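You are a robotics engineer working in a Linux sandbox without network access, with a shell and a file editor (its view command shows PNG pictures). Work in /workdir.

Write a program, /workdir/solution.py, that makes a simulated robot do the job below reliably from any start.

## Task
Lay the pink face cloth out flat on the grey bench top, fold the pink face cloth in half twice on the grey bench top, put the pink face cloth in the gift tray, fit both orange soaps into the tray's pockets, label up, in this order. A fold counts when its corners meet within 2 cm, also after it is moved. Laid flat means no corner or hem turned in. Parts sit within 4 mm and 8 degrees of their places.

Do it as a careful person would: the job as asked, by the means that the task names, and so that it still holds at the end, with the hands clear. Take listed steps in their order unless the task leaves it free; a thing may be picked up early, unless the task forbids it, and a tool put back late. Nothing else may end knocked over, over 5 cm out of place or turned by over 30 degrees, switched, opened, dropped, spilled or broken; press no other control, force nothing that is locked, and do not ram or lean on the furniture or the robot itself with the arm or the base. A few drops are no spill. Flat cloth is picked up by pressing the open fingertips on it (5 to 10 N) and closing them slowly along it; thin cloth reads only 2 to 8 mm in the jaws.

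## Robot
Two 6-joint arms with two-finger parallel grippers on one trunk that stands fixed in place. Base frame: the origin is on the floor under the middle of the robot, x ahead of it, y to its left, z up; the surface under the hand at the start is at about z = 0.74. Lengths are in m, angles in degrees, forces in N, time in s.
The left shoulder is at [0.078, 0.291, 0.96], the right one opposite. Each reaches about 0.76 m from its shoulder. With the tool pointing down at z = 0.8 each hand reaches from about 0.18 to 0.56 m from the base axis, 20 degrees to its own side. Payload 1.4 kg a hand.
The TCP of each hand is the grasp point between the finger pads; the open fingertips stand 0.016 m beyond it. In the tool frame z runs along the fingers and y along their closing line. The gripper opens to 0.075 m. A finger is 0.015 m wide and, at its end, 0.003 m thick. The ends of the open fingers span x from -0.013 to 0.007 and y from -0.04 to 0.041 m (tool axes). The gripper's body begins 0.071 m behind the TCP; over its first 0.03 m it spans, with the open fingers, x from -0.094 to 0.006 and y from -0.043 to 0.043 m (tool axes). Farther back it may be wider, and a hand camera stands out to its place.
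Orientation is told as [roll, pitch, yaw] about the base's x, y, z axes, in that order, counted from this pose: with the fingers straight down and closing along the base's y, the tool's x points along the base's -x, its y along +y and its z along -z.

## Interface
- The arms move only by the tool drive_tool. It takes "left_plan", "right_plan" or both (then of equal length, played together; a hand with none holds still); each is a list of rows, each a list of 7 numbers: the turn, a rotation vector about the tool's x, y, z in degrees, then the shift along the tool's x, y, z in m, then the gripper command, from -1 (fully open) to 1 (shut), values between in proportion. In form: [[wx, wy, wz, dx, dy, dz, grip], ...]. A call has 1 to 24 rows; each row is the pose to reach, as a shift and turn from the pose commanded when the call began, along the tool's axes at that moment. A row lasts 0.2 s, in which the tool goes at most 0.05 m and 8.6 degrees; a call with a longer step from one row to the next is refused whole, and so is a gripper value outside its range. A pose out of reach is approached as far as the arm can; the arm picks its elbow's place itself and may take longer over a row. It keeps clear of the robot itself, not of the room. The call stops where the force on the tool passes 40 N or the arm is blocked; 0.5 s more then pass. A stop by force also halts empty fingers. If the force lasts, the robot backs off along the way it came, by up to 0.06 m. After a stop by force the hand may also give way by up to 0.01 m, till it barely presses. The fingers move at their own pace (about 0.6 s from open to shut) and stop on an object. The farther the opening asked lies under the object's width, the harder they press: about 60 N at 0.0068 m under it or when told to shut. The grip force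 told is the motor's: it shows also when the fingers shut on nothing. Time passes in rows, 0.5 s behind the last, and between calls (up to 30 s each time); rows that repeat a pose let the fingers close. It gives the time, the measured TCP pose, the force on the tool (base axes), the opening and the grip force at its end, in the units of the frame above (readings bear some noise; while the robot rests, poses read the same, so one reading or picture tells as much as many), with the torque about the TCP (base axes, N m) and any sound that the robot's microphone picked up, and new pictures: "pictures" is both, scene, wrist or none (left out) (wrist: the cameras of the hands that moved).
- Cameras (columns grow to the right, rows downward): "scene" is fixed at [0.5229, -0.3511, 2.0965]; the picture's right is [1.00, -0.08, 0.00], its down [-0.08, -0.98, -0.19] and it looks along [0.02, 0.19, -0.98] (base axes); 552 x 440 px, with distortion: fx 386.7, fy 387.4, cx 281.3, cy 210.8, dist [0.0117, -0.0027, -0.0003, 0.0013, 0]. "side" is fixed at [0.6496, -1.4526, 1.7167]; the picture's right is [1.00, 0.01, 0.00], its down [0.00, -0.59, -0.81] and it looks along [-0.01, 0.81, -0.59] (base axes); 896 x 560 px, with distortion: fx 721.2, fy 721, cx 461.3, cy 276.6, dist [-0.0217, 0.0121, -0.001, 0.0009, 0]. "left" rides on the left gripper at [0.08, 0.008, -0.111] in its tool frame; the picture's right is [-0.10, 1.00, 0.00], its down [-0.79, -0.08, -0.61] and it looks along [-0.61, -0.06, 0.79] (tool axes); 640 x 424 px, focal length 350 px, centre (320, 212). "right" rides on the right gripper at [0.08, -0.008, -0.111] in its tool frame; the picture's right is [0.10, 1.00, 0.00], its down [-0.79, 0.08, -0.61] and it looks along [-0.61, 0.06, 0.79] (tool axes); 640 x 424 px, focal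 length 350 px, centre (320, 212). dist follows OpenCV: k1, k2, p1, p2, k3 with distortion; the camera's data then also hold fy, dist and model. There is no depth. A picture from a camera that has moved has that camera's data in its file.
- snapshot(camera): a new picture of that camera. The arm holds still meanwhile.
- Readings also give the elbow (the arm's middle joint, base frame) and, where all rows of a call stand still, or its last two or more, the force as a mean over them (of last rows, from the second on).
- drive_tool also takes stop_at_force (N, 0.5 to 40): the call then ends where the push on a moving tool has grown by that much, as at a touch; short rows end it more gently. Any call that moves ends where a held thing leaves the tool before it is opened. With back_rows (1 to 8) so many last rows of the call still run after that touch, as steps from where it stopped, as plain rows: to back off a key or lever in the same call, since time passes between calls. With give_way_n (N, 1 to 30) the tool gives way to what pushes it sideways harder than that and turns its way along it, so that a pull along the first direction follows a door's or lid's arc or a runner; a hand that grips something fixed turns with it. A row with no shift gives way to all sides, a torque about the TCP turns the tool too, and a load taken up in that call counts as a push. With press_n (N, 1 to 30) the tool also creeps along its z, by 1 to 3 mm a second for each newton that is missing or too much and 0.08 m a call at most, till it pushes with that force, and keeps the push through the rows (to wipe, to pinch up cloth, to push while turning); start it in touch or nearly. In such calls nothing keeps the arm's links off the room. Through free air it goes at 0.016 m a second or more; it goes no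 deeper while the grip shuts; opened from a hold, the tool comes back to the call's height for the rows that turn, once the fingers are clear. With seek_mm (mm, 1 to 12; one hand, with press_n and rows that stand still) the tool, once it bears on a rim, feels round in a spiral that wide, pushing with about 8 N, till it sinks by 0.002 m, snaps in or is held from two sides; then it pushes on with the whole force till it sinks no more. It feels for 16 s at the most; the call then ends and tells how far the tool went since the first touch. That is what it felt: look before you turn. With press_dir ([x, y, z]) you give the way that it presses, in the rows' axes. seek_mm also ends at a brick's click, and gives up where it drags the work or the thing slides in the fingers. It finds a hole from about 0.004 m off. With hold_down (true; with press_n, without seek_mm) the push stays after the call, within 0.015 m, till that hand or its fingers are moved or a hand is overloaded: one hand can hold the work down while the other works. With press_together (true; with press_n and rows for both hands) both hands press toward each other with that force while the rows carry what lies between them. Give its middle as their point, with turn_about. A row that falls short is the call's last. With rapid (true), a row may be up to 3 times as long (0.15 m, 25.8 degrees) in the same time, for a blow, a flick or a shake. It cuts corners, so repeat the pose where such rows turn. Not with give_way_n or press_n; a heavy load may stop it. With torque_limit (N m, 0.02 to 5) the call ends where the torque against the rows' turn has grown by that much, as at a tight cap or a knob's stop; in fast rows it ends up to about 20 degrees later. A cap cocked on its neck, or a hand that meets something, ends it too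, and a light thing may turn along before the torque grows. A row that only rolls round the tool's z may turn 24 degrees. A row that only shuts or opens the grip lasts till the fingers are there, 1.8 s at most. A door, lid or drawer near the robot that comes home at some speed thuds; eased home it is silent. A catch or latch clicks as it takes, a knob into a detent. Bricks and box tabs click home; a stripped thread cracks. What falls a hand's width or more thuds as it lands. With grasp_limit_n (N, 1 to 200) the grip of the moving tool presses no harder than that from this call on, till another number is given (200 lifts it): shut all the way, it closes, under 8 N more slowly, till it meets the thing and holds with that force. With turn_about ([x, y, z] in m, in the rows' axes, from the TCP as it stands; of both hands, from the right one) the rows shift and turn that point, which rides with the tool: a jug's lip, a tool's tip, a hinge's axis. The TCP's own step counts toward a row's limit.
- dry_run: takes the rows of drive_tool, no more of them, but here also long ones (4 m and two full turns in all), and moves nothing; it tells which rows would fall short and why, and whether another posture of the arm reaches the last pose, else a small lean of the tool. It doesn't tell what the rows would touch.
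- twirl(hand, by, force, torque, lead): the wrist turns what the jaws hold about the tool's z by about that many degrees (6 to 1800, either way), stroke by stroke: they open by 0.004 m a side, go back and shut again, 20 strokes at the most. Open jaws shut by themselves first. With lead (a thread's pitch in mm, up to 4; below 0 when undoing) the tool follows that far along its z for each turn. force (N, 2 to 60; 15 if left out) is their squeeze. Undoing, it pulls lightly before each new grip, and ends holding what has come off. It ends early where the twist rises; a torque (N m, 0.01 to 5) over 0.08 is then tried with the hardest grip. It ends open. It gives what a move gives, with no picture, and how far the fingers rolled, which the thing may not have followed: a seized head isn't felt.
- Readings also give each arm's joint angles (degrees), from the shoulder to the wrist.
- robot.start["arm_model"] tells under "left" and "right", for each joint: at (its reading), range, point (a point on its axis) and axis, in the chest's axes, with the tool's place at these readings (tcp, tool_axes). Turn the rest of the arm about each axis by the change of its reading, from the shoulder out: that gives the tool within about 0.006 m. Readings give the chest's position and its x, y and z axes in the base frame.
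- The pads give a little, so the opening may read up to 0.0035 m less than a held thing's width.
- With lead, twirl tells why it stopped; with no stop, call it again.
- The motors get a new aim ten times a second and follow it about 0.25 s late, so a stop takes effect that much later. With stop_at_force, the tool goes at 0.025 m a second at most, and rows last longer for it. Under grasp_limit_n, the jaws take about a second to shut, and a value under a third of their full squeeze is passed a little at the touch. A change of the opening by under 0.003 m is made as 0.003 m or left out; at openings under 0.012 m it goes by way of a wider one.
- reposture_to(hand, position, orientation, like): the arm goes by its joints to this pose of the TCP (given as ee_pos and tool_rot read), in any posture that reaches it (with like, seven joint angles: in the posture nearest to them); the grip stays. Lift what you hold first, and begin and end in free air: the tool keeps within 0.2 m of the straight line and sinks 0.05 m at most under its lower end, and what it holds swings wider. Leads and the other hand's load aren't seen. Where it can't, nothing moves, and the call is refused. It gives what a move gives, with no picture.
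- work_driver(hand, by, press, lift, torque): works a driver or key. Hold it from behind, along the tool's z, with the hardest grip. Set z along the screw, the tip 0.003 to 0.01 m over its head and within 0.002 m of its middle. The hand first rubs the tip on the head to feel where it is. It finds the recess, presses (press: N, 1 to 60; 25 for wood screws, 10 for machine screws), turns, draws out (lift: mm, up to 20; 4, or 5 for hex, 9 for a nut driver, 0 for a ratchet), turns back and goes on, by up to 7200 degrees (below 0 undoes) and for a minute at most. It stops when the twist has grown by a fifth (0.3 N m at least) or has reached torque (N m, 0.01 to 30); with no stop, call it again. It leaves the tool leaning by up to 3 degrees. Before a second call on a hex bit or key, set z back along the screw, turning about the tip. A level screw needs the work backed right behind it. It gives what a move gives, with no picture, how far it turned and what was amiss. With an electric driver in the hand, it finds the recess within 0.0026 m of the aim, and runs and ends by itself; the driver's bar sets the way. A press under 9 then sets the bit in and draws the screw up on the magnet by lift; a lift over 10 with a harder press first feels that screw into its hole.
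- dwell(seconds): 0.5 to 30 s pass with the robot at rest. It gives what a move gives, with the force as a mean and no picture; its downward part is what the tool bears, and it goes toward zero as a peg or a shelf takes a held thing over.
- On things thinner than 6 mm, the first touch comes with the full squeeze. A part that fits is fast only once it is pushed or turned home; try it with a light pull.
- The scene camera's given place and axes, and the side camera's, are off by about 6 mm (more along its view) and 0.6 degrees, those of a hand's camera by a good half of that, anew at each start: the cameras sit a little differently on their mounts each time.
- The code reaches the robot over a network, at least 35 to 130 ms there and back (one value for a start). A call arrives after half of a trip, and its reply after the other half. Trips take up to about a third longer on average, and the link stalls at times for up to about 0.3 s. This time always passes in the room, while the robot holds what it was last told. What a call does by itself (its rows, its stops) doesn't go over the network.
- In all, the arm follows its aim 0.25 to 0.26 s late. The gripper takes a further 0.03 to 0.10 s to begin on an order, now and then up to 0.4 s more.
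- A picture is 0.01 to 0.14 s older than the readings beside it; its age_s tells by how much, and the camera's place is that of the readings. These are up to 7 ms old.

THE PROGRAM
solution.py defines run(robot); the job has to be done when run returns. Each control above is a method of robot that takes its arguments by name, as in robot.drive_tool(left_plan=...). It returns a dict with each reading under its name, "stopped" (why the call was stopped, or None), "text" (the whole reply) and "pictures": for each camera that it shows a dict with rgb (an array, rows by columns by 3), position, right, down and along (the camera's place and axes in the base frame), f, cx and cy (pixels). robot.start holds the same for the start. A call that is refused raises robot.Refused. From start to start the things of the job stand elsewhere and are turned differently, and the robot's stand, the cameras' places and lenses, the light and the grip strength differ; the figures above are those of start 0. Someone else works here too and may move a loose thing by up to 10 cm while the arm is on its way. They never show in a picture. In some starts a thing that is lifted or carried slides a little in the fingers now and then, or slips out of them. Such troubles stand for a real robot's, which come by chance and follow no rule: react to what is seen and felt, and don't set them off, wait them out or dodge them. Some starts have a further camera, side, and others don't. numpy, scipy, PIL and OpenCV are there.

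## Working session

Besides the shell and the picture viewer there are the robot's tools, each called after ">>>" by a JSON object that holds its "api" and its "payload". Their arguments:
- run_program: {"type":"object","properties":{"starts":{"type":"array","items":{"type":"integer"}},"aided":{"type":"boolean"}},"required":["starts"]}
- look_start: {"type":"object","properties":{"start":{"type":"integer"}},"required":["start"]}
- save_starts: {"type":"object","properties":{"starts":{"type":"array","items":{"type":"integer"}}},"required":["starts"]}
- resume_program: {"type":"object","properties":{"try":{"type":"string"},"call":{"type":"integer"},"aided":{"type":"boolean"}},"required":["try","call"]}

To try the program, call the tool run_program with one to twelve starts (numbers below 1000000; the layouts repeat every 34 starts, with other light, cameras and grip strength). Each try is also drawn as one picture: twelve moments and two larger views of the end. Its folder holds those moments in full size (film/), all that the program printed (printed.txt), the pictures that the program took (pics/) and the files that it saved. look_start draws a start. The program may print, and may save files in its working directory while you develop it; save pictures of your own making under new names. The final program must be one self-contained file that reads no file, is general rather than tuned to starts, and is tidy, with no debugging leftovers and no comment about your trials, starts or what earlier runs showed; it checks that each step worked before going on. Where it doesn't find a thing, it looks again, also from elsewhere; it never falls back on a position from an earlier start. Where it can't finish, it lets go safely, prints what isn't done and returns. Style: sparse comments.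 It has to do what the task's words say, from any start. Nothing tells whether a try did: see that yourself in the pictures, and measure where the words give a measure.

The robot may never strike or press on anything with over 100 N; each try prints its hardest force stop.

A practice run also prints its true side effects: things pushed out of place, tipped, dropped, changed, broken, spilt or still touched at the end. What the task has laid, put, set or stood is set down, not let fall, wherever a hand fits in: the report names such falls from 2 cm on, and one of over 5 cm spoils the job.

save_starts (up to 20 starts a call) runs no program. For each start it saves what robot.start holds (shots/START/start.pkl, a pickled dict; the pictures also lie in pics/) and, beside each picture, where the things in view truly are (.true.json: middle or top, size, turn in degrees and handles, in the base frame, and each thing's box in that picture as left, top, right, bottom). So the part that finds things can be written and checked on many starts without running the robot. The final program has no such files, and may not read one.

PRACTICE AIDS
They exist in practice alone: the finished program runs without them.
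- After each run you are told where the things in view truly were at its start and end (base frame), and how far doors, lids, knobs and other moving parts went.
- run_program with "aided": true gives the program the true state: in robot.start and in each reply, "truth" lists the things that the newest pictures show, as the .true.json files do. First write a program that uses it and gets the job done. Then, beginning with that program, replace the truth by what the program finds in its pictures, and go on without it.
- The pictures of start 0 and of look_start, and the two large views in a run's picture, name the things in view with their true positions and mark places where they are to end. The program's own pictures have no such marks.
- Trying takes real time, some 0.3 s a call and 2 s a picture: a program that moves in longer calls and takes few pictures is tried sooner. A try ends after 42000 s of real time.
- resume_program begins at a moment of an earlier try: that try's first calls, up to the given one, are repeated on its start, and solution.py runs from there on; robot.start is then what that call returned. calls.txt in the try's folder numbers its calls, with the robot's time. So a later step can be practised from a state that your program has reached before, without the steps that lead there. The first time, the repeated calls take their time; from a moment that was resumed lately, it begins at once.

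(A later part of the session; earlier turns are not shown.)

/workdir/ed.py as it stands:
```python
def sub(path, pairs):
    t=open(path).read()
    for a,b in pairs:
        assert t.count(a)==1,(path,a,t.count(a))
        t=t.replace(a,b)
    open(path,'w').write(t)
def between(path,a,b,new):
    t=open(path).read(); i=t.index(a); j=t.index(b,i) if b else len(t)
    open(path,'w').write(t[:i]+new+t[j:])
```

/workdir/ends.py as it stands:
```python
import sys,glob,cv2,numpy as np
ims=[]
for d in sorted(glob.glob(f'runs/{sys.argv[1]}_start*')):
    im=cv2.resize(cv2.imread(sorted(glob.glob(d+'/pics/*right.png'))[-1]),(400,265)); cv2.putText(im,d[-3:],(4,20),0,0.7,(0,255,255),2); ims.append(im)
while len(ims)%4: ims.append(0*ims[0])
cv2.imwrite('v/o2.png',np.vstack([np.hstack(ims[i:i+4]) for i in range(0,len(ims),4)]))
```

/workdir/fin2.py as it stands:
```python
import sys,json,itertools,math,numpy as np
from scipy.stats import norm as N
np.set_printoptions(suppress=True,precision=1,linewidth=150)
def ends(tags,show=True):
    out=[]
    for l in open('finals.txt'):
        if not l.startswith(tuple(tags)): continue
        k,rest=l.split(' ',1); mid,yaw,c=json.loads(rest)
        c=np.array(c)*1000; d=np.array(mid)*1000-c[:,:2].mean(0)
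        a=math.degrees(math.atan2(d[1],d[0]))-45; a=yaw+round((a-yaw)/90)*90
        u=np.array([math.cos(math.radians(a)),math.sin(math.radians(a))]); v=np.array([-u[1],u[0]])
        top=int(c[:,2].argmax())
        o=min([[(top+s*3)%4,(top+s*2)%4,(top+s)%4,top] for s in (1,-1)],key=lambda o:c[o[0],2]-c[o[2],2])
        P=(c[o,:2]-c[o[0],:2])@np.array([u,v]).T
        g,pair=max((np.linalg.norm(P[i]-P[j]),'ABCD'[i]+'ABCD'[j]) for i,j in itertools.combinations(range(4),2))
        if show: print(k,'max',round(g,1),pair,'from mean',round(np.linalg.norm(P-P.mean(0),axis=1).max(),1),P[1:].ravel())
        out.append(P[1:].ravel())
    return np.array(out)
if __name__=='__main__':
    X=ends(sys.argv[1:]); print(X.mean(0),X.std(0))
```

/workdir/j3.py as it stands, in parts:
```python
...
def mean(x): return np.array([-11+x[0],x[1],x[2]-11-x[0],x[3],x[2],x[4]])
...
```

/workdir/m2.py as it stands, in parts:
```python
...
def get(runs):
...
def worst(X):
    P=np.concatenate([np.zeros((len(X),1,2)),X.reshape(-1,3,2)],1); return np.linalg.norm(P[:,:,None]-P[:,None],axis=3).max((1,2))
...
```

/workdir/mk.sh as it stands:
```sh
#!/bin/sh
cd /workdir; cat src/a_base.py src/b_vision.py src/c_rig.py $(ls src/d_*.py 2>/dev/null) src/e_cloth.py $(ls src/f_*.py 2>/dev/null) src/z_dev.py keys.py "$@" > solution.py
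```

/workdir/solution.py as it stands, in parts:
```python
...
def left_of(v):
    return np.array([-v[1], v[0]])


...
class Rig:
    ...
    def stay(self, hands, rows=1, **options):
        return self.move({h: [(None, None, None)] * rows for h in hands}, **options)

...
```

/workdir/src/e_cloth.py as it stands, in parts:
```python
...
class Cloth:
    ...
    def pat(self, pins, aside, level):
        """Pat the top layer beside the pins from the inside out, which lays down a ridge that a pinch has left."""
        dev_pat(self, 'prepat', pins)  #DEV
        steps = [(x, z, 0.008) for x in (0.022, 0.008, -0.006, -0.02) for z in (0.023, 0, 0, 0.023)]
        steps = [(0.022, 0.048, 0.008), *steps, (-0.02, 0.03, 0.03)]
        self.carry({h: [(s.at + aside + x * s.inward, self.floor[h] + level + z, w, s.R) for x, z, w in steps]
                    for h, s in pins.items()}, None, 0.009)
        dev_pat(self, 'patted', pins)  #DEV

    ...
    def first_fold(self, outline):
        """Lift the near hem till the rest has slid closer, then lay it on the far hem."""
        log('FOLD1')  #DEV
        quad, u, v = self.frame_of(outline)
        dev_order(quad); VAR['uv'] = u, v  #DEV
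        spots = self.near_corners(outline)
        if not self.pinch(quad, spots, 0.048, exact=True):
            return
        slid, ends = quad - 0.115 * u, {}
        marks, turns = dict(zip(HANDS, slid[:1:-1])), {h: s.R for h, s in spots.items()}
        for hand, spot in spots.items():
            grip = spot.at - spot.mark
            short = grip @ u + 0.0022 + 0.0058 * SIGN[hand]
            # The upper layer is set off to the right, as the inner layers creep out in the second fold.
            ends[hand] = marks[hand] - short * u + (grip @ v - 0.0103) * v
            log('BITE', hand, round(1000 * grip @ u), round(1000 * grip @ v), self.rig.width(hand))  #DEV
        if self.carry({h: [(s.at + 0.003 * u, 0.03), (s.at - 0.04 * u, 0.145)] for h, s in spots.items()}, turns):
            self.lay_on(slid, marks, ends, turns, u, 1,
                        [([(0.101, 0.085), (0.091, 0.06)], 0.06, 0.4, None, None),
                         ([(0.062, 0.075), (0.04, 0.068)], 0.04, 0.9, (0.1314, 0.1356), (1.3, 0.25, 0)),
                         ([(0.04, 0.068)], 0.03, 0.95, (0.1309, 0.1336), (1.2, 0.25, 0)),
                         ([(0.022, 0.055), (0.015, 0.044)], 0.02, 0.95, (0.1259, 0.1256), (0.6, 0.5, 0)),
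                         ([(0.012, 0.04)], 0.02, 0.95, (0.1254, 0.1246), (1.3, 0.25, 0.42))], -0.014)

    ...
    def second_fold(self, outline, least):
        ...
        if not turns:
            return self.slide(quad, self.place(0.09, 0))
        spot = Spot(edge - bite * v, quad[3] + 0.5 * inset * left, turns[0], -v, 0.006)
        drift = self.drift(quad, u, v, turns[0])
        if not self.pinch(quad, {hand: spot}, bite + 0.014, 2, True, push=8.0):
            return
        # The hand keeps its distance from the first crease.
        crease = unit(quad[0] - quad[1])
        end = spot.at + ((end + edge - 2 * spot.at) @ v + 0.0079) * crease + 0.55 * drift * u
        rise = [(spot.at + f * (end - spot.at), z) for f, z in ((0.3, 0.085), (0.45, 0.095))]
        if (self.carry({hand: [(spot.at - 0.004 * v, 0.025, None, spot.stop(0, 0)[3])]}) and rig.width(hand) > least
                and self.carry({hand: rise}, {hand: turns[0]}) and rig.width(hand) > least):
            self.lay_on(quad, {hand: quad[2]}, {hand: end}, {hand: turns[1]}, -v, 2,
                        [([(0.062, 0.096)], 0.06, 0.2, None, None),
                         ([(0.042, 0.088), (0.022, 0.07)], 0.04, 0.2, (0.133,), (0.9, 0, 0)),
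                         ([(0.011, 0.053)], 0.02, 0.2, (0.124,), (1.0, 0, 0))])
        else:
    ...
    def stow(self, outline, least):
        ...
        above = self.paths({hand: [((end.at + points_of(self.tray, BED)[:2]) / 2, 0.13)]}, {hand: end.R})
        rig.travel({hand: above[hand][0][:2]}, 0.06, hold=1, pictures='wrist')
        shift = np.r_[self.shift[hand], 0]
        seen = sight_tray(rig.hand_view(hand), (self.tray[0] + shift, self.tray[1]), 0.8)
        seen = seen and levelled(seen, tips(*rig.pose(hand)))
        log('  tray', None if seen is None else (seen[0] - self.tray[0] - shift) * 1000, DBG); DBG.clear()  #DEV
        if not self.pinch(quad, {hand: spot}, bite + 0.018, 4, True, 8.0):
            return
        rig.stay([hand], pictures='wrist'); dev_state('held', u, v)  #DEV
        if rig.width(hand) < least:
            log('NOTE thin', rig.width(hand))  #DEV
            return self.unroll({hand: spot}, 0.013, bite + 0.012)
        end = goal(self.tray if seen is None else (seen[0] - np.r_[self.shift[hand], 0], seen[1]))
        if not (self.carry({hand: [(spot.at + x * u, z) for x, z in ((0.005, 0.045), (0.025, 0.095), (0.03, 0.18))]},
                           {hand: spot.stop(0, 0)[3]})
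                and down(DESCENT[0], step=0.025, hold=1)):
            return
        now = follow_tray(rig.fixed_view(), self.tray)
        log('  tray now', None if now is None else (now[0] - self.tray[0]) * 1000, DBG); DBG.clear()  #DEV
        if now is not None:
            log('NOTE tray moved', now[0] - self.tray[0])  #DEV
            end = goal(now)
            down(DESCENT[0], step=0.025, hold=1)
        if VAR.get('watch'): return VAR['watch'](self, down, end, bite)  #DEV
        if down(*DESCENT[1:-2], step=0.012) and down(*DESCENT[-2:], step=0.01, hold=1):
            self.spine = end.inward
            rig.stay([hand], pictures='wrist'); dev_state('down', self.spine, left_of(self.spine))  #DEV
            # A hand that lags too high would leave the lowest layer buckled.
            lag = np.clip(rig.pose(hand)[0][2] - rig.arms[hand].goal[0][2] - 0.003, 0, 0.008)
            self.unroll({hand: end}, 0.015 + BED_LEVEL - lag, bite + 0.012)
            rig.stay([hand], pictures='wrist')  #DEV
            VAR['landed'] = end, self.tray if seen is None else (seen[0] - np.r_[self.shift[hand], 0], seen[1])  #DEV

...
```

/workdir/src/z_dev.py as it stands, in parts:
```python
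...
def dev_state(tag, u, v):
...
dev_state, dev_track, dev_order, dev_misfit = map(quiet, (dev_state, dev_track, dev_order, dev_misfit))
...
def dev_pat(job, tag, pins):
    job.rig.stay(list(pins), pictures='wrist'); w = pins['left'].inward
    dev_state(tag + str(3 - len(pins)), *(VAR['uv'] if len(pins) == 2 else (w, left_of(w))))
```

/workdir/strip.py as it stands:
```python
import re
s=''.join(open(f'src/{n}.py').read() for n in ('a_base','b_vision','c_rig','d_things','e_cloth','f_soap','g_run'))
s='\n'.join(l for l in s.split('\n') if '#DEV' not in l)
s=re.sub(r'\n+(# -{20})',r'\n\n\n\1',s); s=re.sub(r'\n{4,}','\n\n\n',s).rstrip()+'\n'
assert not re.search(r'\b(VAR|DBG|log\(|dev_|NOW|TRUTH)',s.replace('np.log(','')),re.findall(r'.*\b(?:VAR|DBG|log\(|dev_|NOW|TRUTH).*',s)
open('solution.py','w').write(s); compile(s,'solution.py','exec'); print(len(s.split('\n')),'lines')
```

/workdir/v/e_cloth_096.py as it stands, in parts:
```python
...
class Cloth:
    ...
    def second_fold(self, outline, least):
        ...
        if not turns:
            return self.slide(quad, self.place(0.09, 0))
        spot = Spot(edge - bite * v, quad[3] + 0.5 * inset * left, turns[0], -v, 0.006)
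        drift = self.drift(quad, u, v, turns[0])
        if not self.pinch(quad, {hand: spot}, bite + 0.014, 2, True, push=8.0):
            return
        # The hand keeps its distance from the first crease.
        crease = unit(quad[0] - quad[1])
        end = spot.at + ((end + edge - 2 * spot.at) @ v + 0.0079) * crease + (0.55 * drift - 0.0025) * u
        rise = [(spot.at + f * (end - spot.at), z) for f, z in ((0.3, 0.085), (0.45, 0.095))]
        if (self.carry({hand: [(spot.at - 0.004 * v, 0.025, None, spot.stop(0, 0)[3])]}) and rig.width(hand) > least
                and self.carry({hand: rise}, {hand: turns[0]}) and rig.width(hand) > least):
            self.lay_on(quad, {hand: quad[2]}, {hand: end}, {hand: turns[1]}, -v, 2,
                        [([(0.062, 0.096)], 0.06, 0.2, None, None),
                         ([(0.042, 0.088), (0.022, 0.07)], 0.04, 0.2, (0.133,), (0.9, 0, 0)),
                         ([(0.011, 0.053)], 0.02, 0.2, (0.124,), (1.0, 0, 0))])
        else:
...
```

View /workdir/v/o2.png

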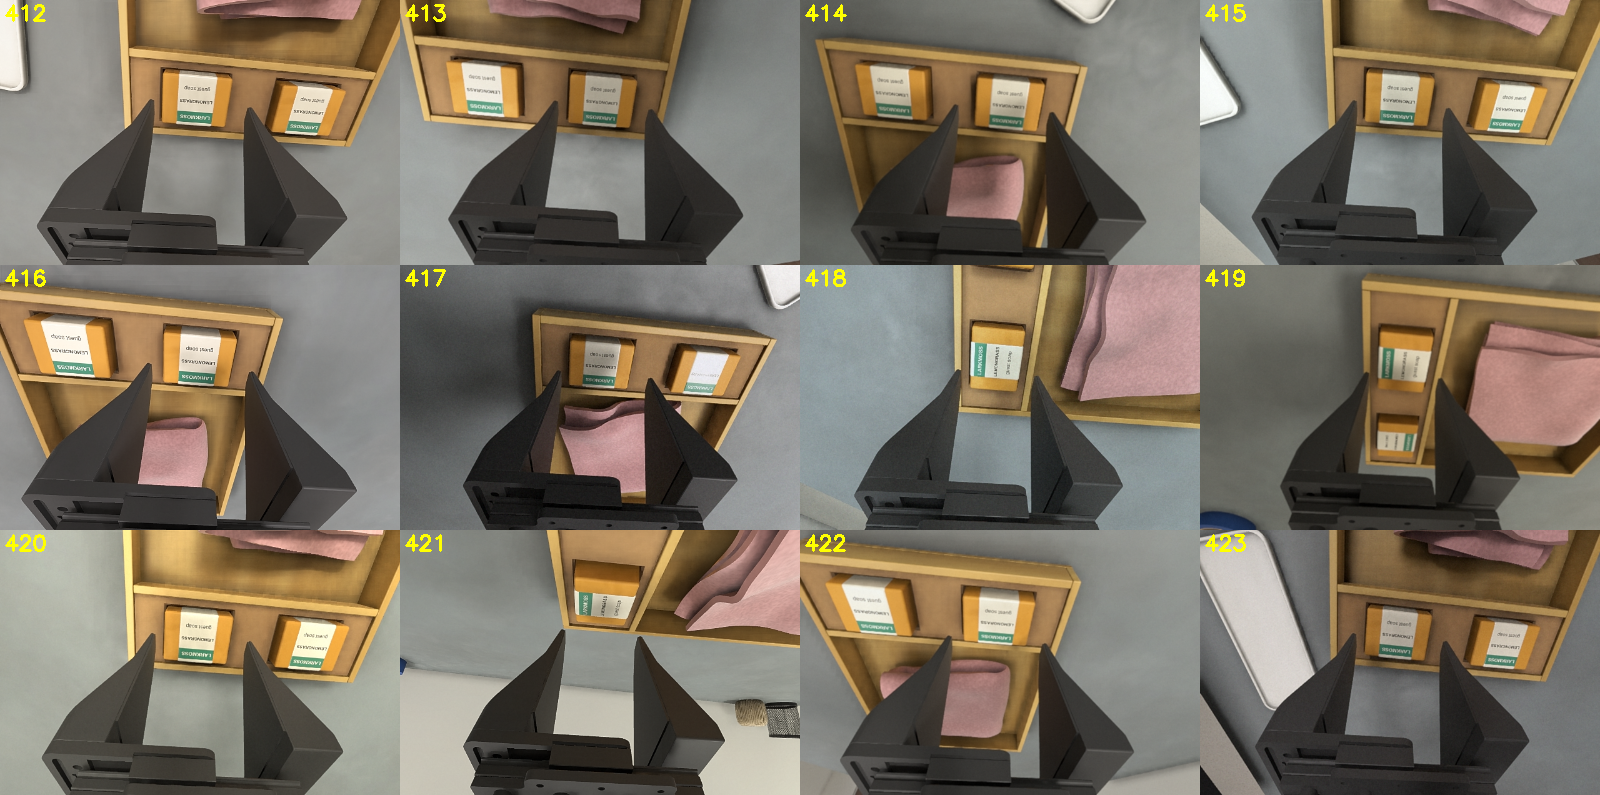

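```bash
cd /workdir; cat > m5.py <<'E'
exec(open('m2.py').read().split('new=get')[0])
from fin2 import ends
A=np.array([-0.8,0,-1.3,0,-2.3,0]); B=np.array([0,0,0,0.8,0,0.9])
par={'086':(7,0),'087':(8.5,0),'088':(9.2,1),'089':(9.9,1),'090':(10.3,1),'092':(10.3,1),'093':(10.3,1),'094':(10.3,2.5),'096':(10.3,2.5),'098':(10.3,0)}
X=np.vstack([(ends([r],False) if r in('090','098') else get([r])[:,10:])+(10.3-a)*A-b*B for r,(a,b) in par.items()])
print(len(X),X.mean(0).round(1))
for a in (9.3,9.8,10.3,10.8,11.3):
    print(a,*[f"{N.cdf((20-worst(X+(a-10.3)*A+b*B))/2).mean():.2f}" for b in (0,1.5,2.5,3.5,5)])
E
python3 m5.py
python3 - <<'E'
from ed import sub
sub('src/e_cloth.py',[("* crease + 0.55 * drift * u","* crease + (0.55 * drift - 0.0025) * u"),
("        rig.stay([hand], pictures='wrist'); dev_state('held', u, v)  #DEV\n","        rig.stay([hand])\n"),
("            rig.stay([hand], pictures='wrist'); dev_state('down', self.spine, left_of(self.spine))  #DEV\n","            rig.stay([hand], 2)\n"),
("        dev_pat(self, 'prepat', pins)  #DEV\n","        self.rig.stay(list(pins))\n")])
E
python3 strip.py; diff solution.py v/final_098.py; cp solution.py v/final_099.py; timeout 200 env W=0.0104 SEQ="[0,1,2,3,4,4,6]" python3 fake.py 4 | tail -3
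```

```text
116 [-10.5  -2.2 -12.5  -1.    0.3  -4.9]
9.3 0.66 0.67 0.68 0.68 0.68
9.8 0.68 0.70 0.70 0.70 0.70
10.3 0.70 0.72 0.72 0.72 0.71
10.8 0.72 0.73 0.73 0.73 0.72
11.3 0.72 0.73 0.73 0.73 0.72
2032 lines
1492d1491
<         self.rig.stay(list(pins))
1599c1598
<         end = spot.at + ((end + edge - 2 * spot.at) @ v + 0.0079) * crease + (0.55 * drift - 0.0025) * u
---
>         end = spot.at + ((end + edge - 2 * spot.at) @ v + 0.0079) * crease + 0.55 * drift * u
1683d1681
<         rig.stay([hand])
1697d1694
<             rig.stay([hand], 2)
Not done: fitting the soaps (a soap is not to be seen).
4 308.7999999999999
```

```bash
cd /workdir; python3 - <<'E'
from ed import sub
sub('src/e_cloth.py',[("grip @ v - 0.0103","grip @ v - 0.0108")])
E
python3 strip.py; cp solution.py v/final_099.py; python3 -m py_compile solution.py && grep -c "DEV\|dev_\|truth\|open(" solution.py
```

```text
2032 lines
2
```

>>> {"api": "run_program", "payload": {"starts": [424,425,426,427,428,429,430,431,432,433,434,435]}}

```text
start 424: the program ran to its end; ended at 341 s after 249 calls; force stops 1, the hardest at 40 N; side effects: none; picture: runs/099_start424/film.png
truly, at the start (base frame, m): pink face cloth middle [0.574, 0.228, 0.759], its own corners [[0.565, 0.249, 0.743], [0.452, 0.186, 0.745], [0.502, 0.161, 0.762], [0.665, 0.179, 0.744]], 36% lying open; grey bench top top [0.595, -0.23, 0.74], turned -90.0 degrees; gift tray top [0.531, -0.44, 0.745], turned -158.0 degrees; wooden gift tray middle [0.502, -0.452, 0.756], turned -158.0 degrees; lemongrass guest soap middle [0.29, -0.331, 0.754], turned -90.0 degrees; lemongrass guest soap middle [0.29, -0.409, 0.754], turned -90.0 degrees; white soap tray middle [0.29, -0.37, 0.744], turned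 -90.0 degrees
truly, at the end (base frame, m): pink face cloth middle [0.534, -0.445, 0.76], its own corners [[0.506, -0.527, 0.766], [0.487, -0.517, 0.756], [0.489, -0.522, 0.748], [0.498, -0.521, 0.748]], 26% lying open; grey bench top top [0.595, -0.23, 0.74], turned -90.0 degrees; gift tray top [0.53, -0.44, 0.745], turned -158.0 degrees; wooden gift tray middle [0.502, -0.451, 0.756], turned -158.0 degrees; lemongrass guest soap middle [0.425, -0.532, 0.771], turned -68.0 degrees; lemongrass guest soap middle [0.392, -0.446, 0.771], turned -68.0 degrees; white soap tray middle [0.29, -0.37, 0.744], turned -90.0 degrees

start 425: the program ran to its end; ended at 340 s after 240 calls; force stops 0; side effects: none; picture: runs/099_start425/film.png
truly, at the start (base frame, m): pink face cloth middle [0.605, 0.187, 0.758], its own corners [[0.597, 0.212, 0.743], [0.477, 0.178, 0.745], [0.516, 0.142, 0.761], [0.68, 0.115, 0.743]], 38% lying open; grey bench top top [0.595, -0.23, 0.74], turned -90.0 degrees; gift tray top [0.545, -0.348, 0.745], turned -177.0 degrees; wooden gift tray middle [0.514, -0.35, 0.756], turned -177.0 degrees; lemongrass guest soap middle [0.294, -0.308, 0.754], turned -85.0 degrees; lemongrass guest soap middle [0.301, -0.385, 0.754], turned -85.0 degrees; white soap tray middle [0.297, -0.347, 0.744], turned -85.0 degrees
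truly, at the end (base frame, m): pink face cloth middle [0.532, -0.352, 0.76], its own corners [[0.487, -0.422, 0.765], [0.471, -0.417, 0.761], [0.469, -0.424, 0.748], [0.477, -0.403, 0.748]], 25% lying open; grey bench top top [0.595, -0.23, 0.74], turned -90.0 degrees; gift tray top [0.542, -0.349, 0.745], turned -177.0 degrees; wooden gift tray middle [0.511, -0.35, 0.756], turned -177.0 degrees; lemongrass guest soap middle [0.414, -0.401, 0.771], turned -87.0 degrees; lemongrass guest soap middle [0.409, -0.309, 0.771], turned -87.0 degrees; white soap tray middle [0.297, -0.347, 0.744], turned -85.0 degrees

start 426: the program ran to its end; ended at 3 s after 3 calls; force stops 0; side effects: none; picture: runs/099_start426/film.png
truly, at the start (base frame, m): pink face cloth middle [0.242, 0.672, 0.758], its own corners [[0.217, 0.686, 0.743], [0.162, 0.574, 0.745], [0.208, 0.58, 0.764], [0.345, 0.669, 0.744]], 37% lying open; grey bench top top [0.583, 0.329, 0.74], turned -45.0 degrees; gift tray top [0.588, 0.155, 0.745], turned -43.0 degrees; wooden gift tray middle [0.61, 0.133, 0.756], turned -43.0 degrees; lemongrass guest soap middle [0.439, 0.045, 0.754], turned -56.0 degrees; lemongrass guest soap middle [0.482, -0.02, 0.754], turned -56.0 degrees; white soap tray middle [0.46, 0.013, 0.744], turned -56.0 degrees
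truly, at the end (base frame, m): pink face cloth middle [0.242, 0.672, 0.758], its own corners [[0.217, 0.686, 0.743], [0.162, 0.574, 0.745], [0.208, 0.58, 0.764], [0.345, 0.669, 0.744]], 37% lying open; grey bench top top [0.583, 0.329, 0.74], turned -45.0 degrees; gift tray top [0.588, 0.155, 0.745], turned -43.0 degrees; wooden gift tray middle [0.61, 0.133, 0.756], turned -43.0 degrees; lemongrass guest soap middle [0.439, 0.045, 0.754], turned -56.0 degrees; lemongrass guest soap middle [0.482, -0.02, 0.754], turned -56.0 degrees
Not done: folding the cloth and putting it in the tray and fitting the soaps (the tray takes up the part of the bench that both hands reach).

start 427: the program ran to its end; ended at 385 s after 280 calls; force stops 0; side effects: none; picture: runs/099_start427/film.png
truly, at the start (base frame, m): pink face cloth middle [0.591, 0.442, 0.758], its own corners [[0.572, 0.466, 0.743], [0.465, 0.441, 0.745], [0.5, 0.43, 0.762], [0.657, 0.361, 0.743]], 37% lying open; grey bench top top [0.595, -0.03, 0.74], turned -90.0 degrees; gift tray top [0.479, -0.28, 0.745], turned 72.0 degrees; wooden gift tray middle [0.488, -0.251, 0.756], turned 72.0 degrees; lemongrass guest soap middle [0.292, -0.131, 0.754], turned -100.0 degrees; lemongrass guest soap middle [0.278, -0.208, 0.754], turned -100.0 degrees; white soap tray middle [0.285, -0.17, 0.744], turned -100.0 degrees
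truly, at the end (base frame, m): pink face cloth middle [0.479, -0.286, 0.761], its own corners [[0.512, -0.368, 0.761], [0.51, -0.367, 0.756], [0.516, -0.36, 0.748], [0.52, -0.363, 0.773]], 26% lying open; grey bench top top [0.595, -0.03, 0.74], turned -90.0 degrees; gift tray top [0.478, -0.28, 0.745], turned 72.0 degrees; wooden gift tray middle [0.488, -0.251, 0.756], turned 72.0 degrees; lemongrass guest soap middle [0.476, -0.142, 0.771], turned -18.0 degrees; lemongrass guest soap middle [0.564, -0.17, 0.771], turned 161.0 degrees; white soap tray middle [0.285, -0.17, 0.744], turned -100.0 degrees

start 428: the program ran to its end; ended at 337 s after 232 calls; force stops 0; side effects: none; picture: runs/099_start428/film.png
truly, at the start (base frame, m): pink face cloth middle [0.581, 0.247, 0.755], its own corners [[0.58, 0.279, 0.742], [0.459, 0.284, 0.748], [0.482, 0.154, 0.743], [0.641, 0.157, 0.743]], 47% lying open; grey bench top top [0.595, -0.18, 0.74], turned -90.0 degrees; gift tray top [0.473, -0.265, 0.745], turned -90.0 degrees; wooden gift tray middle [0.473, -0.296, 0.756], turned -90.0 degrees; lemongrass guest soap middle [0.282, -0.262, 0.754], turned -102.0 degrees; lemongrass guest soap middle [0.266, -0.338, 0.754], turned -102.0 degrees; white soap tray middle [0.274, -0.3, 0.744], turned -102.0 degrees
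truly, at the end (base frame, m): pink face cloth middle [0.486, -0.269, 0.76], its own corners [[0.549, -0.324, 0.769], [0.542, -0.336, 0.759], [0.542, -0.337, 0.748], [0.548, -0.328, 0.748]], 25% lying open; grey bench top top [0.595, -0.18, 0.74], turned -90.0 degrees; gift tray top [0.473, -0.265, 0.745], turned -90.0 degrees; wooden gift tray middle [0.473, -0.296, 0.756], turned -90.0 degrees; lemongrass guest soap middle [0.427, -0.397, 0.771], turned -180.0 degrees; lemongrass guest soap middle [0.52, -0.395, 0.771], turned 0.0 degrees; white soap tray middle [0.274, -0.3, 0.744], turned -102.0 degrees

start 429: the program ran to its end; ended at 384 s after 253 calls; force stops 0; side effects: none; picture: runs/099_start429/film.png
truly, at the start (base frame, m): pink face cloth middle [0.557, 0.273, 0.755], its own corners [[0.559, 0.304, 0.742], [0.438, 0.312, 0.748], [0.453, 0.185, 0.743], [0.614, 0.181, 0.743]], 47% lying open; grey bench top top [0.545, -0.13, 0.74], turned -90.0 degrees; gift tray top [0.505, -0.283, 0.745], turned -108.0 degrees; wooden gift tray middle [0.495, -0.313, 0.756], turned -108.0 degrees; lemongrass guest soap middle [0.234, -0.212, 0.754], turned -89.0 degrees; lemongrass guest soap middle [0.236, -0.29, 0.754], turned -89.0 degrees; white soap tray middle [0.235, -0.251, 0.744], turned -89.0 degrees
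truly, at the end (base frame, m): pink face cloth middle [0.516, -0.283, 0.76], its own corners [[0.545, -0.362, 0.773], [0.551, -0.366, 0.76], [0.545, -0.363, 0.748], [0.565, -0.347, 0.748]], 27% lying open; grey bench top top [0.545, -0.13, 0.74], turned -90.0 degrees; gift tray top [0.505, -0.284, 0.745], turned -108.0 degrees; wooden gift tray middle [0.495, -0.313, 0.756], turned -108.0 degrees; lemongrass guest soap middle [0.508, -0.423, 0.771], turned 162.0 degrees; lemongrass guest soap middle [0.421, -0.394, 0.771], turned 162.0 degrees; white soap tray middle [0.235, -0.251, 0.744], turned -89.0 degrees

start 430: the program ran to its end; ended at 405 s after 289 calls; force stops 0; side effects: none; picture: runs/099_start430/film.png
truly, at the start (base frame, m): pink face cloth middle [0.577, 0.281, 0.757], its own corners [[0.554, 0.291, 0.743], [0.449, 0.281, 0.745], [0.486, 0.268, 0.76], [0.64, 0.197, 0.743]], 36% lying open; grey bench top top [0.545, -0.13, 0.74], turned -90.0 degrees; gift tray top [0.484, -0.338, 0.745], turned 144.0 degrees; wooden gift tray middle [0.459, -0.32, 0.756], turned 144.0 degrees; lemongrass guest soap middle [0.24, -0.231, 0.754], turned -90.0 degrees; lemongrass guest soap middle [0.24, -0.309, 0.754], turned -90.0 degrees; white soap tray middle [0.24, -0.27, 0.744], turned -90.0 degrees
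truly, at the end (base frame, m): pink face cloth middle [0.492, -0.345, 0.76], its own corners [[0.51, -0.426, 0.748], [0.504, -0.438, 0.75], [0.507, -0.435, 0.758], [0.504, -0.428, 0.769]], 26% lying open; grey bench top top [0.545, -0.13, 0.74], turned -90.0 degrees; gift tray top [0.483, -0.338, 0.745], turned 144.0 degrees; wooden gift tray middle [0.458, -0.32, 0.756], turned 144.0 degrees; lemongrass guest soap middle [0.35, -0.298, 0.771], turned -126.0 degrees; lemongrass guest soap middle [0.404, -0.225, 0.771], turned -126.0 degrees; white soap tray middle [0.24, -0.27, 0.744], turned -90.0 degrees

start 431: the program ran to its end; ended at 455 s after 327 calls; force stops 0; side effects: none; picture: runs/099_start431/film.png
truly, at the start (base frame, m): pink face cloth middle [0.656, 0.208, 0.756], its own corners [[0.648, 0.233, 0.743], [0.528, 0.194, 0.746], [0.586, 0.108, 0.744], [0.743, 0.146, 0.743]], 42% lying open; grey bench top top [0.595, -0.23, 0.74], turned -90.0 degrees; gift tray top [0.546, -0.365, 0.745], turned -137.0 degrees; wooden gift tray middle [0.523, -0.386, 0.756], turned -137.0 degrees; lemongrass guest soap middle [0.285, -0.326, 0.754], turned -90.0 degrees; lemongrass guest soap middle [0.285, -0.404, 0.754], turned -90.0 degrees; white soap tray middle [0.285, -0.365, 0.744], turned -90.0 degrees
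truly, at the end (base frame, m): pink face cloth middle [0.555, -0.372, 0.76], its own corners [[0.566, -0.456, 0.767], [0.551, -0.459, 0.763], [0.548, -0.457, 0.748], [0.55, -0.448, 0.748]], 26% lying open; grey bench top top [0.595, -0.23, 0.74], turned -90.0 degrees; gift tray top [0.546, -0.365, 0.745], turned -137.0 degrees; wooden gift tray middle [0.523, -0.387, 0.756], turned -137.0 degrees; lemongrass guest soap middle [0.418, -0.422, 0.771], turned 133.0 degrees; lemongrass guest soap middle [0.481, -0.489, 0.771], turned 133.0 degrees; white soap tray middle [0.285, -0.365, 0.744], turned -90.0 degrees

start 432: the program ran to its end; ended at 368 s after 264 calls; force stops 0; side effects: none; picture: runs/099_start432/film.png
truly, at the start (base frame, m): pink face cloth middle [0.573, 0.309, 0.758], its own corners [[0.562, 0.331, 0.743], [0.447, 0.269, 0.745], [0.499, 0.247, 0.765], [0.663, 0.266, 0.744]], 37% lying open; grey bench top top [0.545, -0.08, 0.74], turned -90.0 degrees; gift tray top [0.516, -0.122, 0.745], turned -164.0 degrees; wooden gift tray middle [0.487, -0.131, 0.756], turned -164.0 degrees; lemongrass guest soap middle [0.232, -0.165, 0.754], turned -91.0 degrees; lemongrass guest soap middle [0.231, -0.243, 0.754], turned -91.0 degrees; white soap tray middle [0.232, -0.204, 0.744], turned -91.0 degrees
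truly, at the end (base frame, m): pink face cloth middle [0.503, -0.125, 0.759], its own corners [[0.474, -0.203, 0.769], [0.455, -0.2, 0.757], [0.457, -0.205, 0.749], [0.467, -0.204, 0.748]], 27% lying open; grey bench top top [0.545, -0.08, 0.74], turned -90.0 degrees; gift tray top [0.515, -0.123, 0.745], turned -164.0 degrees; wooden gift tray middle [0.485, -0.131, 0.756], turned -164.0 degrees; lemongrass guest soap middle [0.402, -0.203, 0.771], turned -74.0 degrees; lemongrass guest soap middle [0.377, -0.114, 0.771], turned -75.0 degrees; white soap tray middle [0.232, -0.204, 0.744], turned -91.0 degrees

start 433: the program ran to its end; ended at 360 s after 241 calls; force stops 0; side effects: none; picture: runs/099_start433/film.png
truly, at the start (base frame, m): pink face cloth middle [0.635, 0.331, 0.757], its own corners [[0.621, 0.351, 0.743], [0.517, 0.278, 0.745], [0.607, 0.216, 0.743], [0.739, 0.304, 0.743]], 42% lying open; grey bench top top [0.545, -0.08, 0.74], turned -90.0 degrees; gift tray top [0.494, -0.246, 0.745], turned -176.0 degrees; wooden gift tray middle [0.463, -0.247, 0.756], turned -176.0 degrees; lemongrass guest soap middle [0.245, -0.183, 0.754], turned -88.0 degrees; lemongrass guest soap middle [0.249, -0.261, 0.754], turned -88.0 degrees; white soap tray middle [0.247, -0.222, 0.744], turned -88.0 degrees
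truly, at the end (base frame, m): pink face cloth middle [0.499, -0.247, 0.761], its own corners [[0.566, -0.294, 0.769], [0.564, -0.309, 0.756], [0.569, -0.31, 0.748], [0.557, -0.303, 0.748]], 25% lying open; grey bench top top [0.545, -0.08, 0.74], turned -90.0 degrees; gift tray top [0.494, -0.246, 0.745], turned -176.0 degrees; wooden gift tray middle [0.463, -0.248, 0.756], turned -176.0 degrees; lemongrass guest soap middle [0.361, -0.209, 0.771], turned -87.0 degrees; lemongrass guest soap middle [0.367, -0.301, 0.771], turned -86.0 degrees; white soap tray middle [0.247, -0.222, 0.744], turned -88.0 degrees

start 434: the program ran to its end; ended at 786 s after 504 calls; force stops 0; side effects: none; picture: runs/099_start434/film.png
truly, at the start (base frame, m): pink face cloth middle [0.571, 0.231, 0.758], its own corners [[0.551, 0.254, 0.743], [0.446, 0.227, 0.745], [0.48, 0.222, 0.762], [0.642, 0.149, 0.743]], 35% lying open; grey bench top top [0.545, -0.18, 0.74], turned -90.0 degrees; gift tray top [0.415, -0.39, 0.745], turned 76.0 degrees; wooden gift tray middle [0.422, -0.36, 0.756], turned 76.0 degrees; lemongrass guest soap middle [0.237, -0.279, 0.754], turned -95.0 degrees; lemongrass guest soap middle [0.231, -0.356, 0.754], turned -95.0 degrees; white soap tray middle [0.234, -0.317, 0.744], turned -95.0 degrees
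truly, at the end (base frame, m): pink face cloth middle [0.438, -0.394, 0.761], its own corners [[0.476, -0.461, 0.748], [0.469, -0.476, 0.75], [0.474, -0.476, 0.756], [0.471, -0.471, 0.767]], 25% lying open; grey bench top top [0.545, -0.18, 0.74], turned -90.0 degrees; gift tray top [0.415, -0.389, 0.745], turned 76.0 degrees; wooden gift tray middle [0.422, -0.359, 0.756], turned 76.0 degrees; lemongrass guest soap middle [0.492, -0.274, 0.771], turned -14.0 degrees; lemongrass guest soap middle [0.403, -0.251, 0.771], turned -14.0 degrees; white soap tray middle [0.234, -0.317, 0.744], turned -95.0 degrees
A step was cut short: the right hand cannot reach [0.29, 0.07]

start 435: the program ran to its end; ended at 332 s after 245 calls; force stops 0; side effects: none; picture: runs/099_start435/film.png
truly, at the start (base frame, m): pink face cloth middle [0.587, 0.232, 0.757], its own corners [[0.579, 0.258, 0.743], [0.461, 0.209, 0.75], [0.521, 0.136, 0.751], [0.679, 0.175, 0.743]], 41% lying open; grey bench top top [0.545, -0.18, 0.74], turned -90.0 degrees; gift tray top [0.47, -0.244, 0.745], turned -113.0 degrees; wooden gift tray middle [0.458, -0.272, 0.756], turned -113.0 degrees; lemongrass guest soap middle [0.231, -0.26, 0.754], turned -83.0 degrees; lemongrass guest soap middle [0.241, -0.337, 0.754], turned -83.0 degrees; white soap tray middle [0.236, -0.299, 0.744], turned -83.0 degrees
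truly, at the end (base frame, m): pink face cloth middle [0.477, -0.25, 0.76], its own corners [[0.529, -0.32, 0.766], [0.511, -0.332, 0.757], [0.514, -0.334, 0.751], [0.516, -0.325, 0.748]], 26% lying open; grey bench top top [0.545, -0.18, 0.74], turned -90.0 degrees; gift tray top [0.47, -0.243, 0.745], turned -113.0 degrees; wooden gift tray middle [0.458, -0.272, 0.756], turned -113.0 degrees; lemongrass guest soap middle [0.377, -0.347, 0.771], turned 157.0 degrees; lemongrass guest soap middle [0.462, -0.383, 0.771], turned 157.0 degrees; white soap tray middle [0.236, -0.299, 0.744], turned -83.0 degrees
```

```bash
cd /workdir; cmp solution.py v/final_099.py && echo same; grep -n "DEV\|dev_\|truth\|open(" solution.py; ls -ld --time-style=full-iso runs/099_start434 runs/099_start434/film.png; grep -q '^099' finals.txt || cat >> finals.txt <<'E'
099_424 [[0.534,-0.445],-158,[[0.506,-0.527,0.766],[0.487,-0.517,0.756],[0.489,-0.522,0.748],[0.498,-0.521,0.748]]]
099_425 [[0.532,-0.352],-177,[[0.487,-0.422,0.765],[0.471,-0.417,0.761],[0.469,-0.424,0.748],[0.477,-0.403,0.748]]]
099_427 [[0.479,-0.286],72,[[0.512,-0.368,0.761],[0.51,-0.367,0.756],[0.516,-0.36,0.748],[0.52,-0.363,0.773]]]
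099_428 [[0.486,-0.269],-90,[[0.549,-0.324,0.769],[0.542,-0.336,0.759],[0.542,-0.337,0.748],[0.548,-0.328,0.748]]]
099_429 [[0.516,-0.283],-108,[[0.545,-0.362,0.773],[0.551,-0.366,0.76],[0.545,-0.363,0.748],[0.565,-0.347,0.748]]]
099_430 [[0.492,-0.345],144,[[0.51,-0.426,0.748],[0.504,-0.438,0.75],[0.507,-0.435,0.758],[0.504,-0.428,0.769]]]
099_431 [[0.555,-0.372],-137,[[0.566,-0.456,0.767],[0.551,-0.459,0.763],[0.548,-0.457,0.748],[0.55,-0.448,0.748]]]
099_432 [[0.503,-0.125],-164,[[0.474,-0.203,0.769],[0.455,-0.2,0.757],[0.457,-0.205,0.749],[0.467,-0.204,0.748]]]
099_433 [[0.499,-0.247],-176,[[0.566,-0.294,0.769],[0.564,-0.309,0.756],[0.569,-0.31,0.748],[0.557,-0.303,0.748]]]
099_434 [[0.438,-0.394],76,[[0.476,-0.461,0.748],[0.469,-0.476,0.75],[0.474,-0.476,0.756],[0.471,-0.471,0.767]]]
099_435 [[0.477,-0.25],-113,[[0.529,-0.32,0.766],[0.511,-0.332,0.757],[0.514,-0.334,0.751],[0.516,-0.325,0.748]]]
E
python3 fin2.py 099
cat > m6.py <<'E'
exec(open('m2.py').read().split('new=get')[0])
from fin2 import ends
A=np.array([-0.8,0,-1.3,0,-2.3,0]); B=np.array([0,0,0,0.8,0,0.9])
par={'090':(10.3,1),'098':(10.3,0),'099':(10.8,2.5)}
X=np.vstack([ends([r],False)+(10.3-a)*A-b*B for r,(a,b) in par.items()])
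print(len(X),X.mean(0).round(1))
for a in (10.3,10.8,11.3,11.8,12.3,12.8,13.3):
    print(a,*[f"{N.cdf((20-worst(X+(a-10.3)*A+b*B))/2).mean():.2f}" for b in (0,1.5,2.5,3.5,5)])
E
python3 m6.py; sed -i 's/for a in (9.3,9.8,10.3,10.8,11.3)/for a in (10.3,10.8,11.3,11.8,12.3,12.8)/' m5.py; python3 m5.py
```

```text
same
1328:    def drags_to_open(self, outline):
1418:        for drags in [self.drags_to_bring(outline, *hem[1:]) for hem in hems[:1]] + [self.drags_to_open(outline)]:
drwxr-xr-x 4 agent agent    4096 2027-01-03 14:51:04.727703546 +0000 runs/099_start434
-rw-r--r-- 1 agent agent 1095180 1970-01-01 00:00:00.000000000 +0000 runs/099_start434/film.png
099_424 max 21.5 CD from mean 12.2 [-8.7  2.4 -8.7  7.8  5.2 -8.6]
099_425 max 22.5 AB from mean 13.5 [ -9.1 -20.6  -6.7 -13.7   9.  -19.5]
099_427 max 10.8 BD from mean 5.7 [-8.5  3.5 -8.8  1.3 -1.6 -4.7]
099_428 max 14.8 BD from mean 8.2 [-9.  6. -8.  6.  4. -1.]
099_429 max 25.6 AB from mean 18.4 [-21.4  14.1 -22.4   7.4 -20.4  14.4]
099_430 max 13.4 AB from mean 6.9 [-13.2  -2.2  -9.   -2.9  -5.1   3.7]
099_431 max 18.0 BD from mean 12.3 [ -7.6  -5.2  -6.8  -8.7   6.2 -16.8]
099_432 max 19.2 CD from mean 10.8 [ -9.9   1.8 -10.4   7.2   7.   -1. ]
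099_433 max 16.3 BD from mean 10.2 [ -7.8 -11.5  -6.5  -6.6   8.4  -9.6]
099_434 max 16.6 AB from mean 10.6 [-16.2   3.2 -15.   -1.7 -10.9   2.4]
099_435 max 21.6 CD from mean 13.9 [ -9.1  -1.7  -8.4   1.9   9.7 -10. ]
[-11.   -0.9 -10.1  -0.2   1.   -4.6] [4.1 8.8 4.5 6.9 9.2 9.3]
35 [-10.1  -1.1 -11.5  -0.8   1.4  -6.3]
10.3 0.54 0.57 0.58 0.59 0.60
10.8 0.56 0.58 0.59 0.60 0.61
11.3 0.57 0.59 0.60 0.61 0.61
11.8 0.58 0.60 0.61 0.61 0.61
12.3 0.58 0.60 0.61 0.61 0.61
12.8 0.59 0.60 0.61 0.61 0.61
13.3 0.59 0.60 0.60 0.60 0.60
116 [-10.5  -2.2 -12.5  -1.    0.3  -4.9]
10.3 0.70 0.72 0.72 0.72 0.71
10.8 0.72 0.73 0.73 0.73 0.72
11.3 0.72 0.73 0.73 0.73 0.72
11.8 0.72 0.73 0.73 0.73 0.71
12.3 0.72 0.72 0.72 0.72 0.70
12.8 0.70 0.71 0.70 0.70 0.68
```

```bash
cd /workdir; python3 ends.py 099; cmp solution.py runs/099_start435/solution.py && echo "solution.py is the version that ran"
```

```text
solution.py is the version that ran
```

View /workdir/v/o2.png

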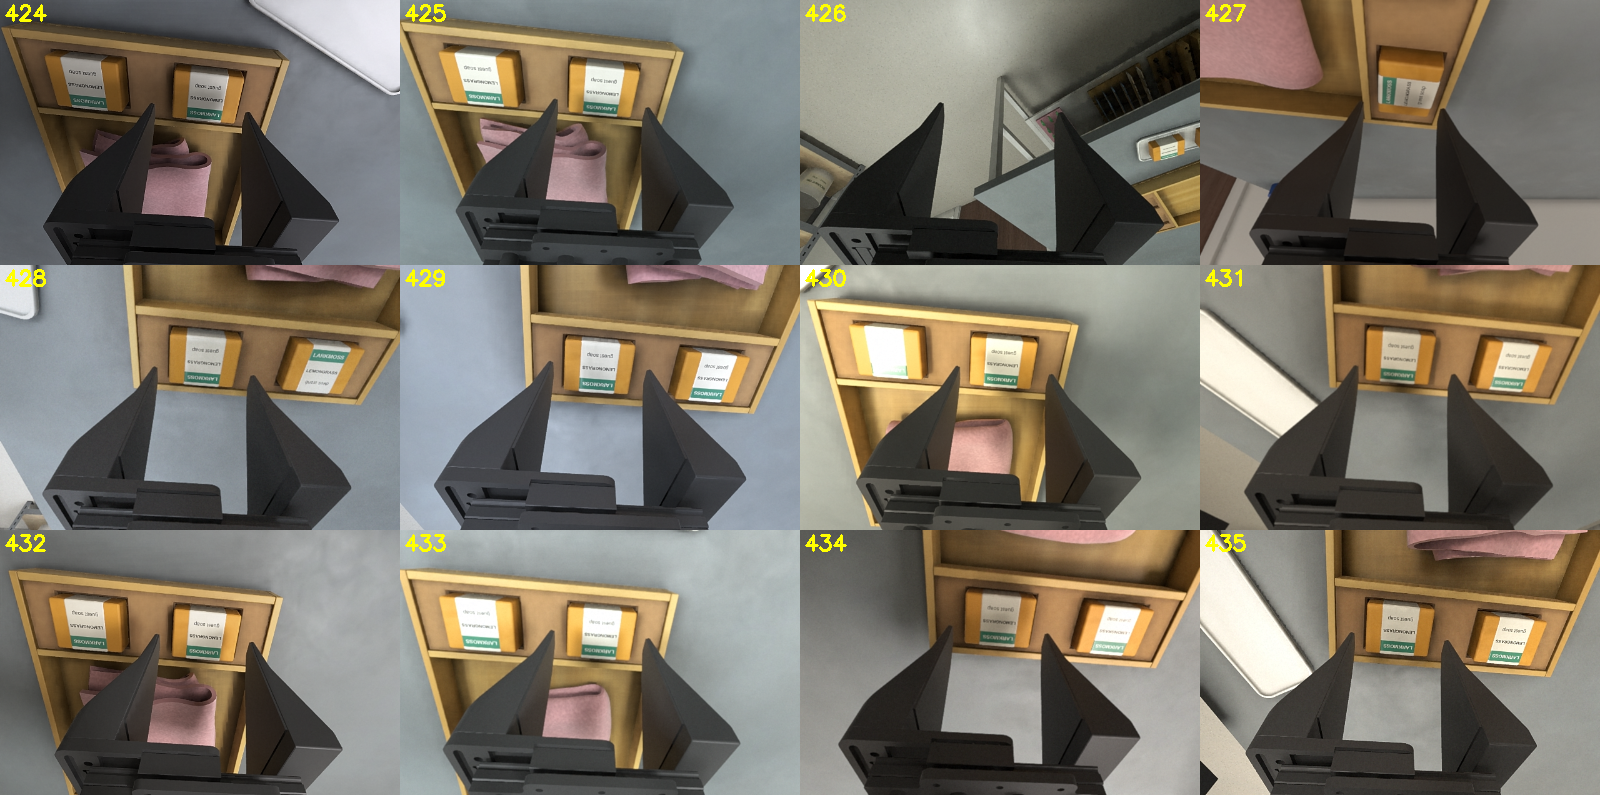

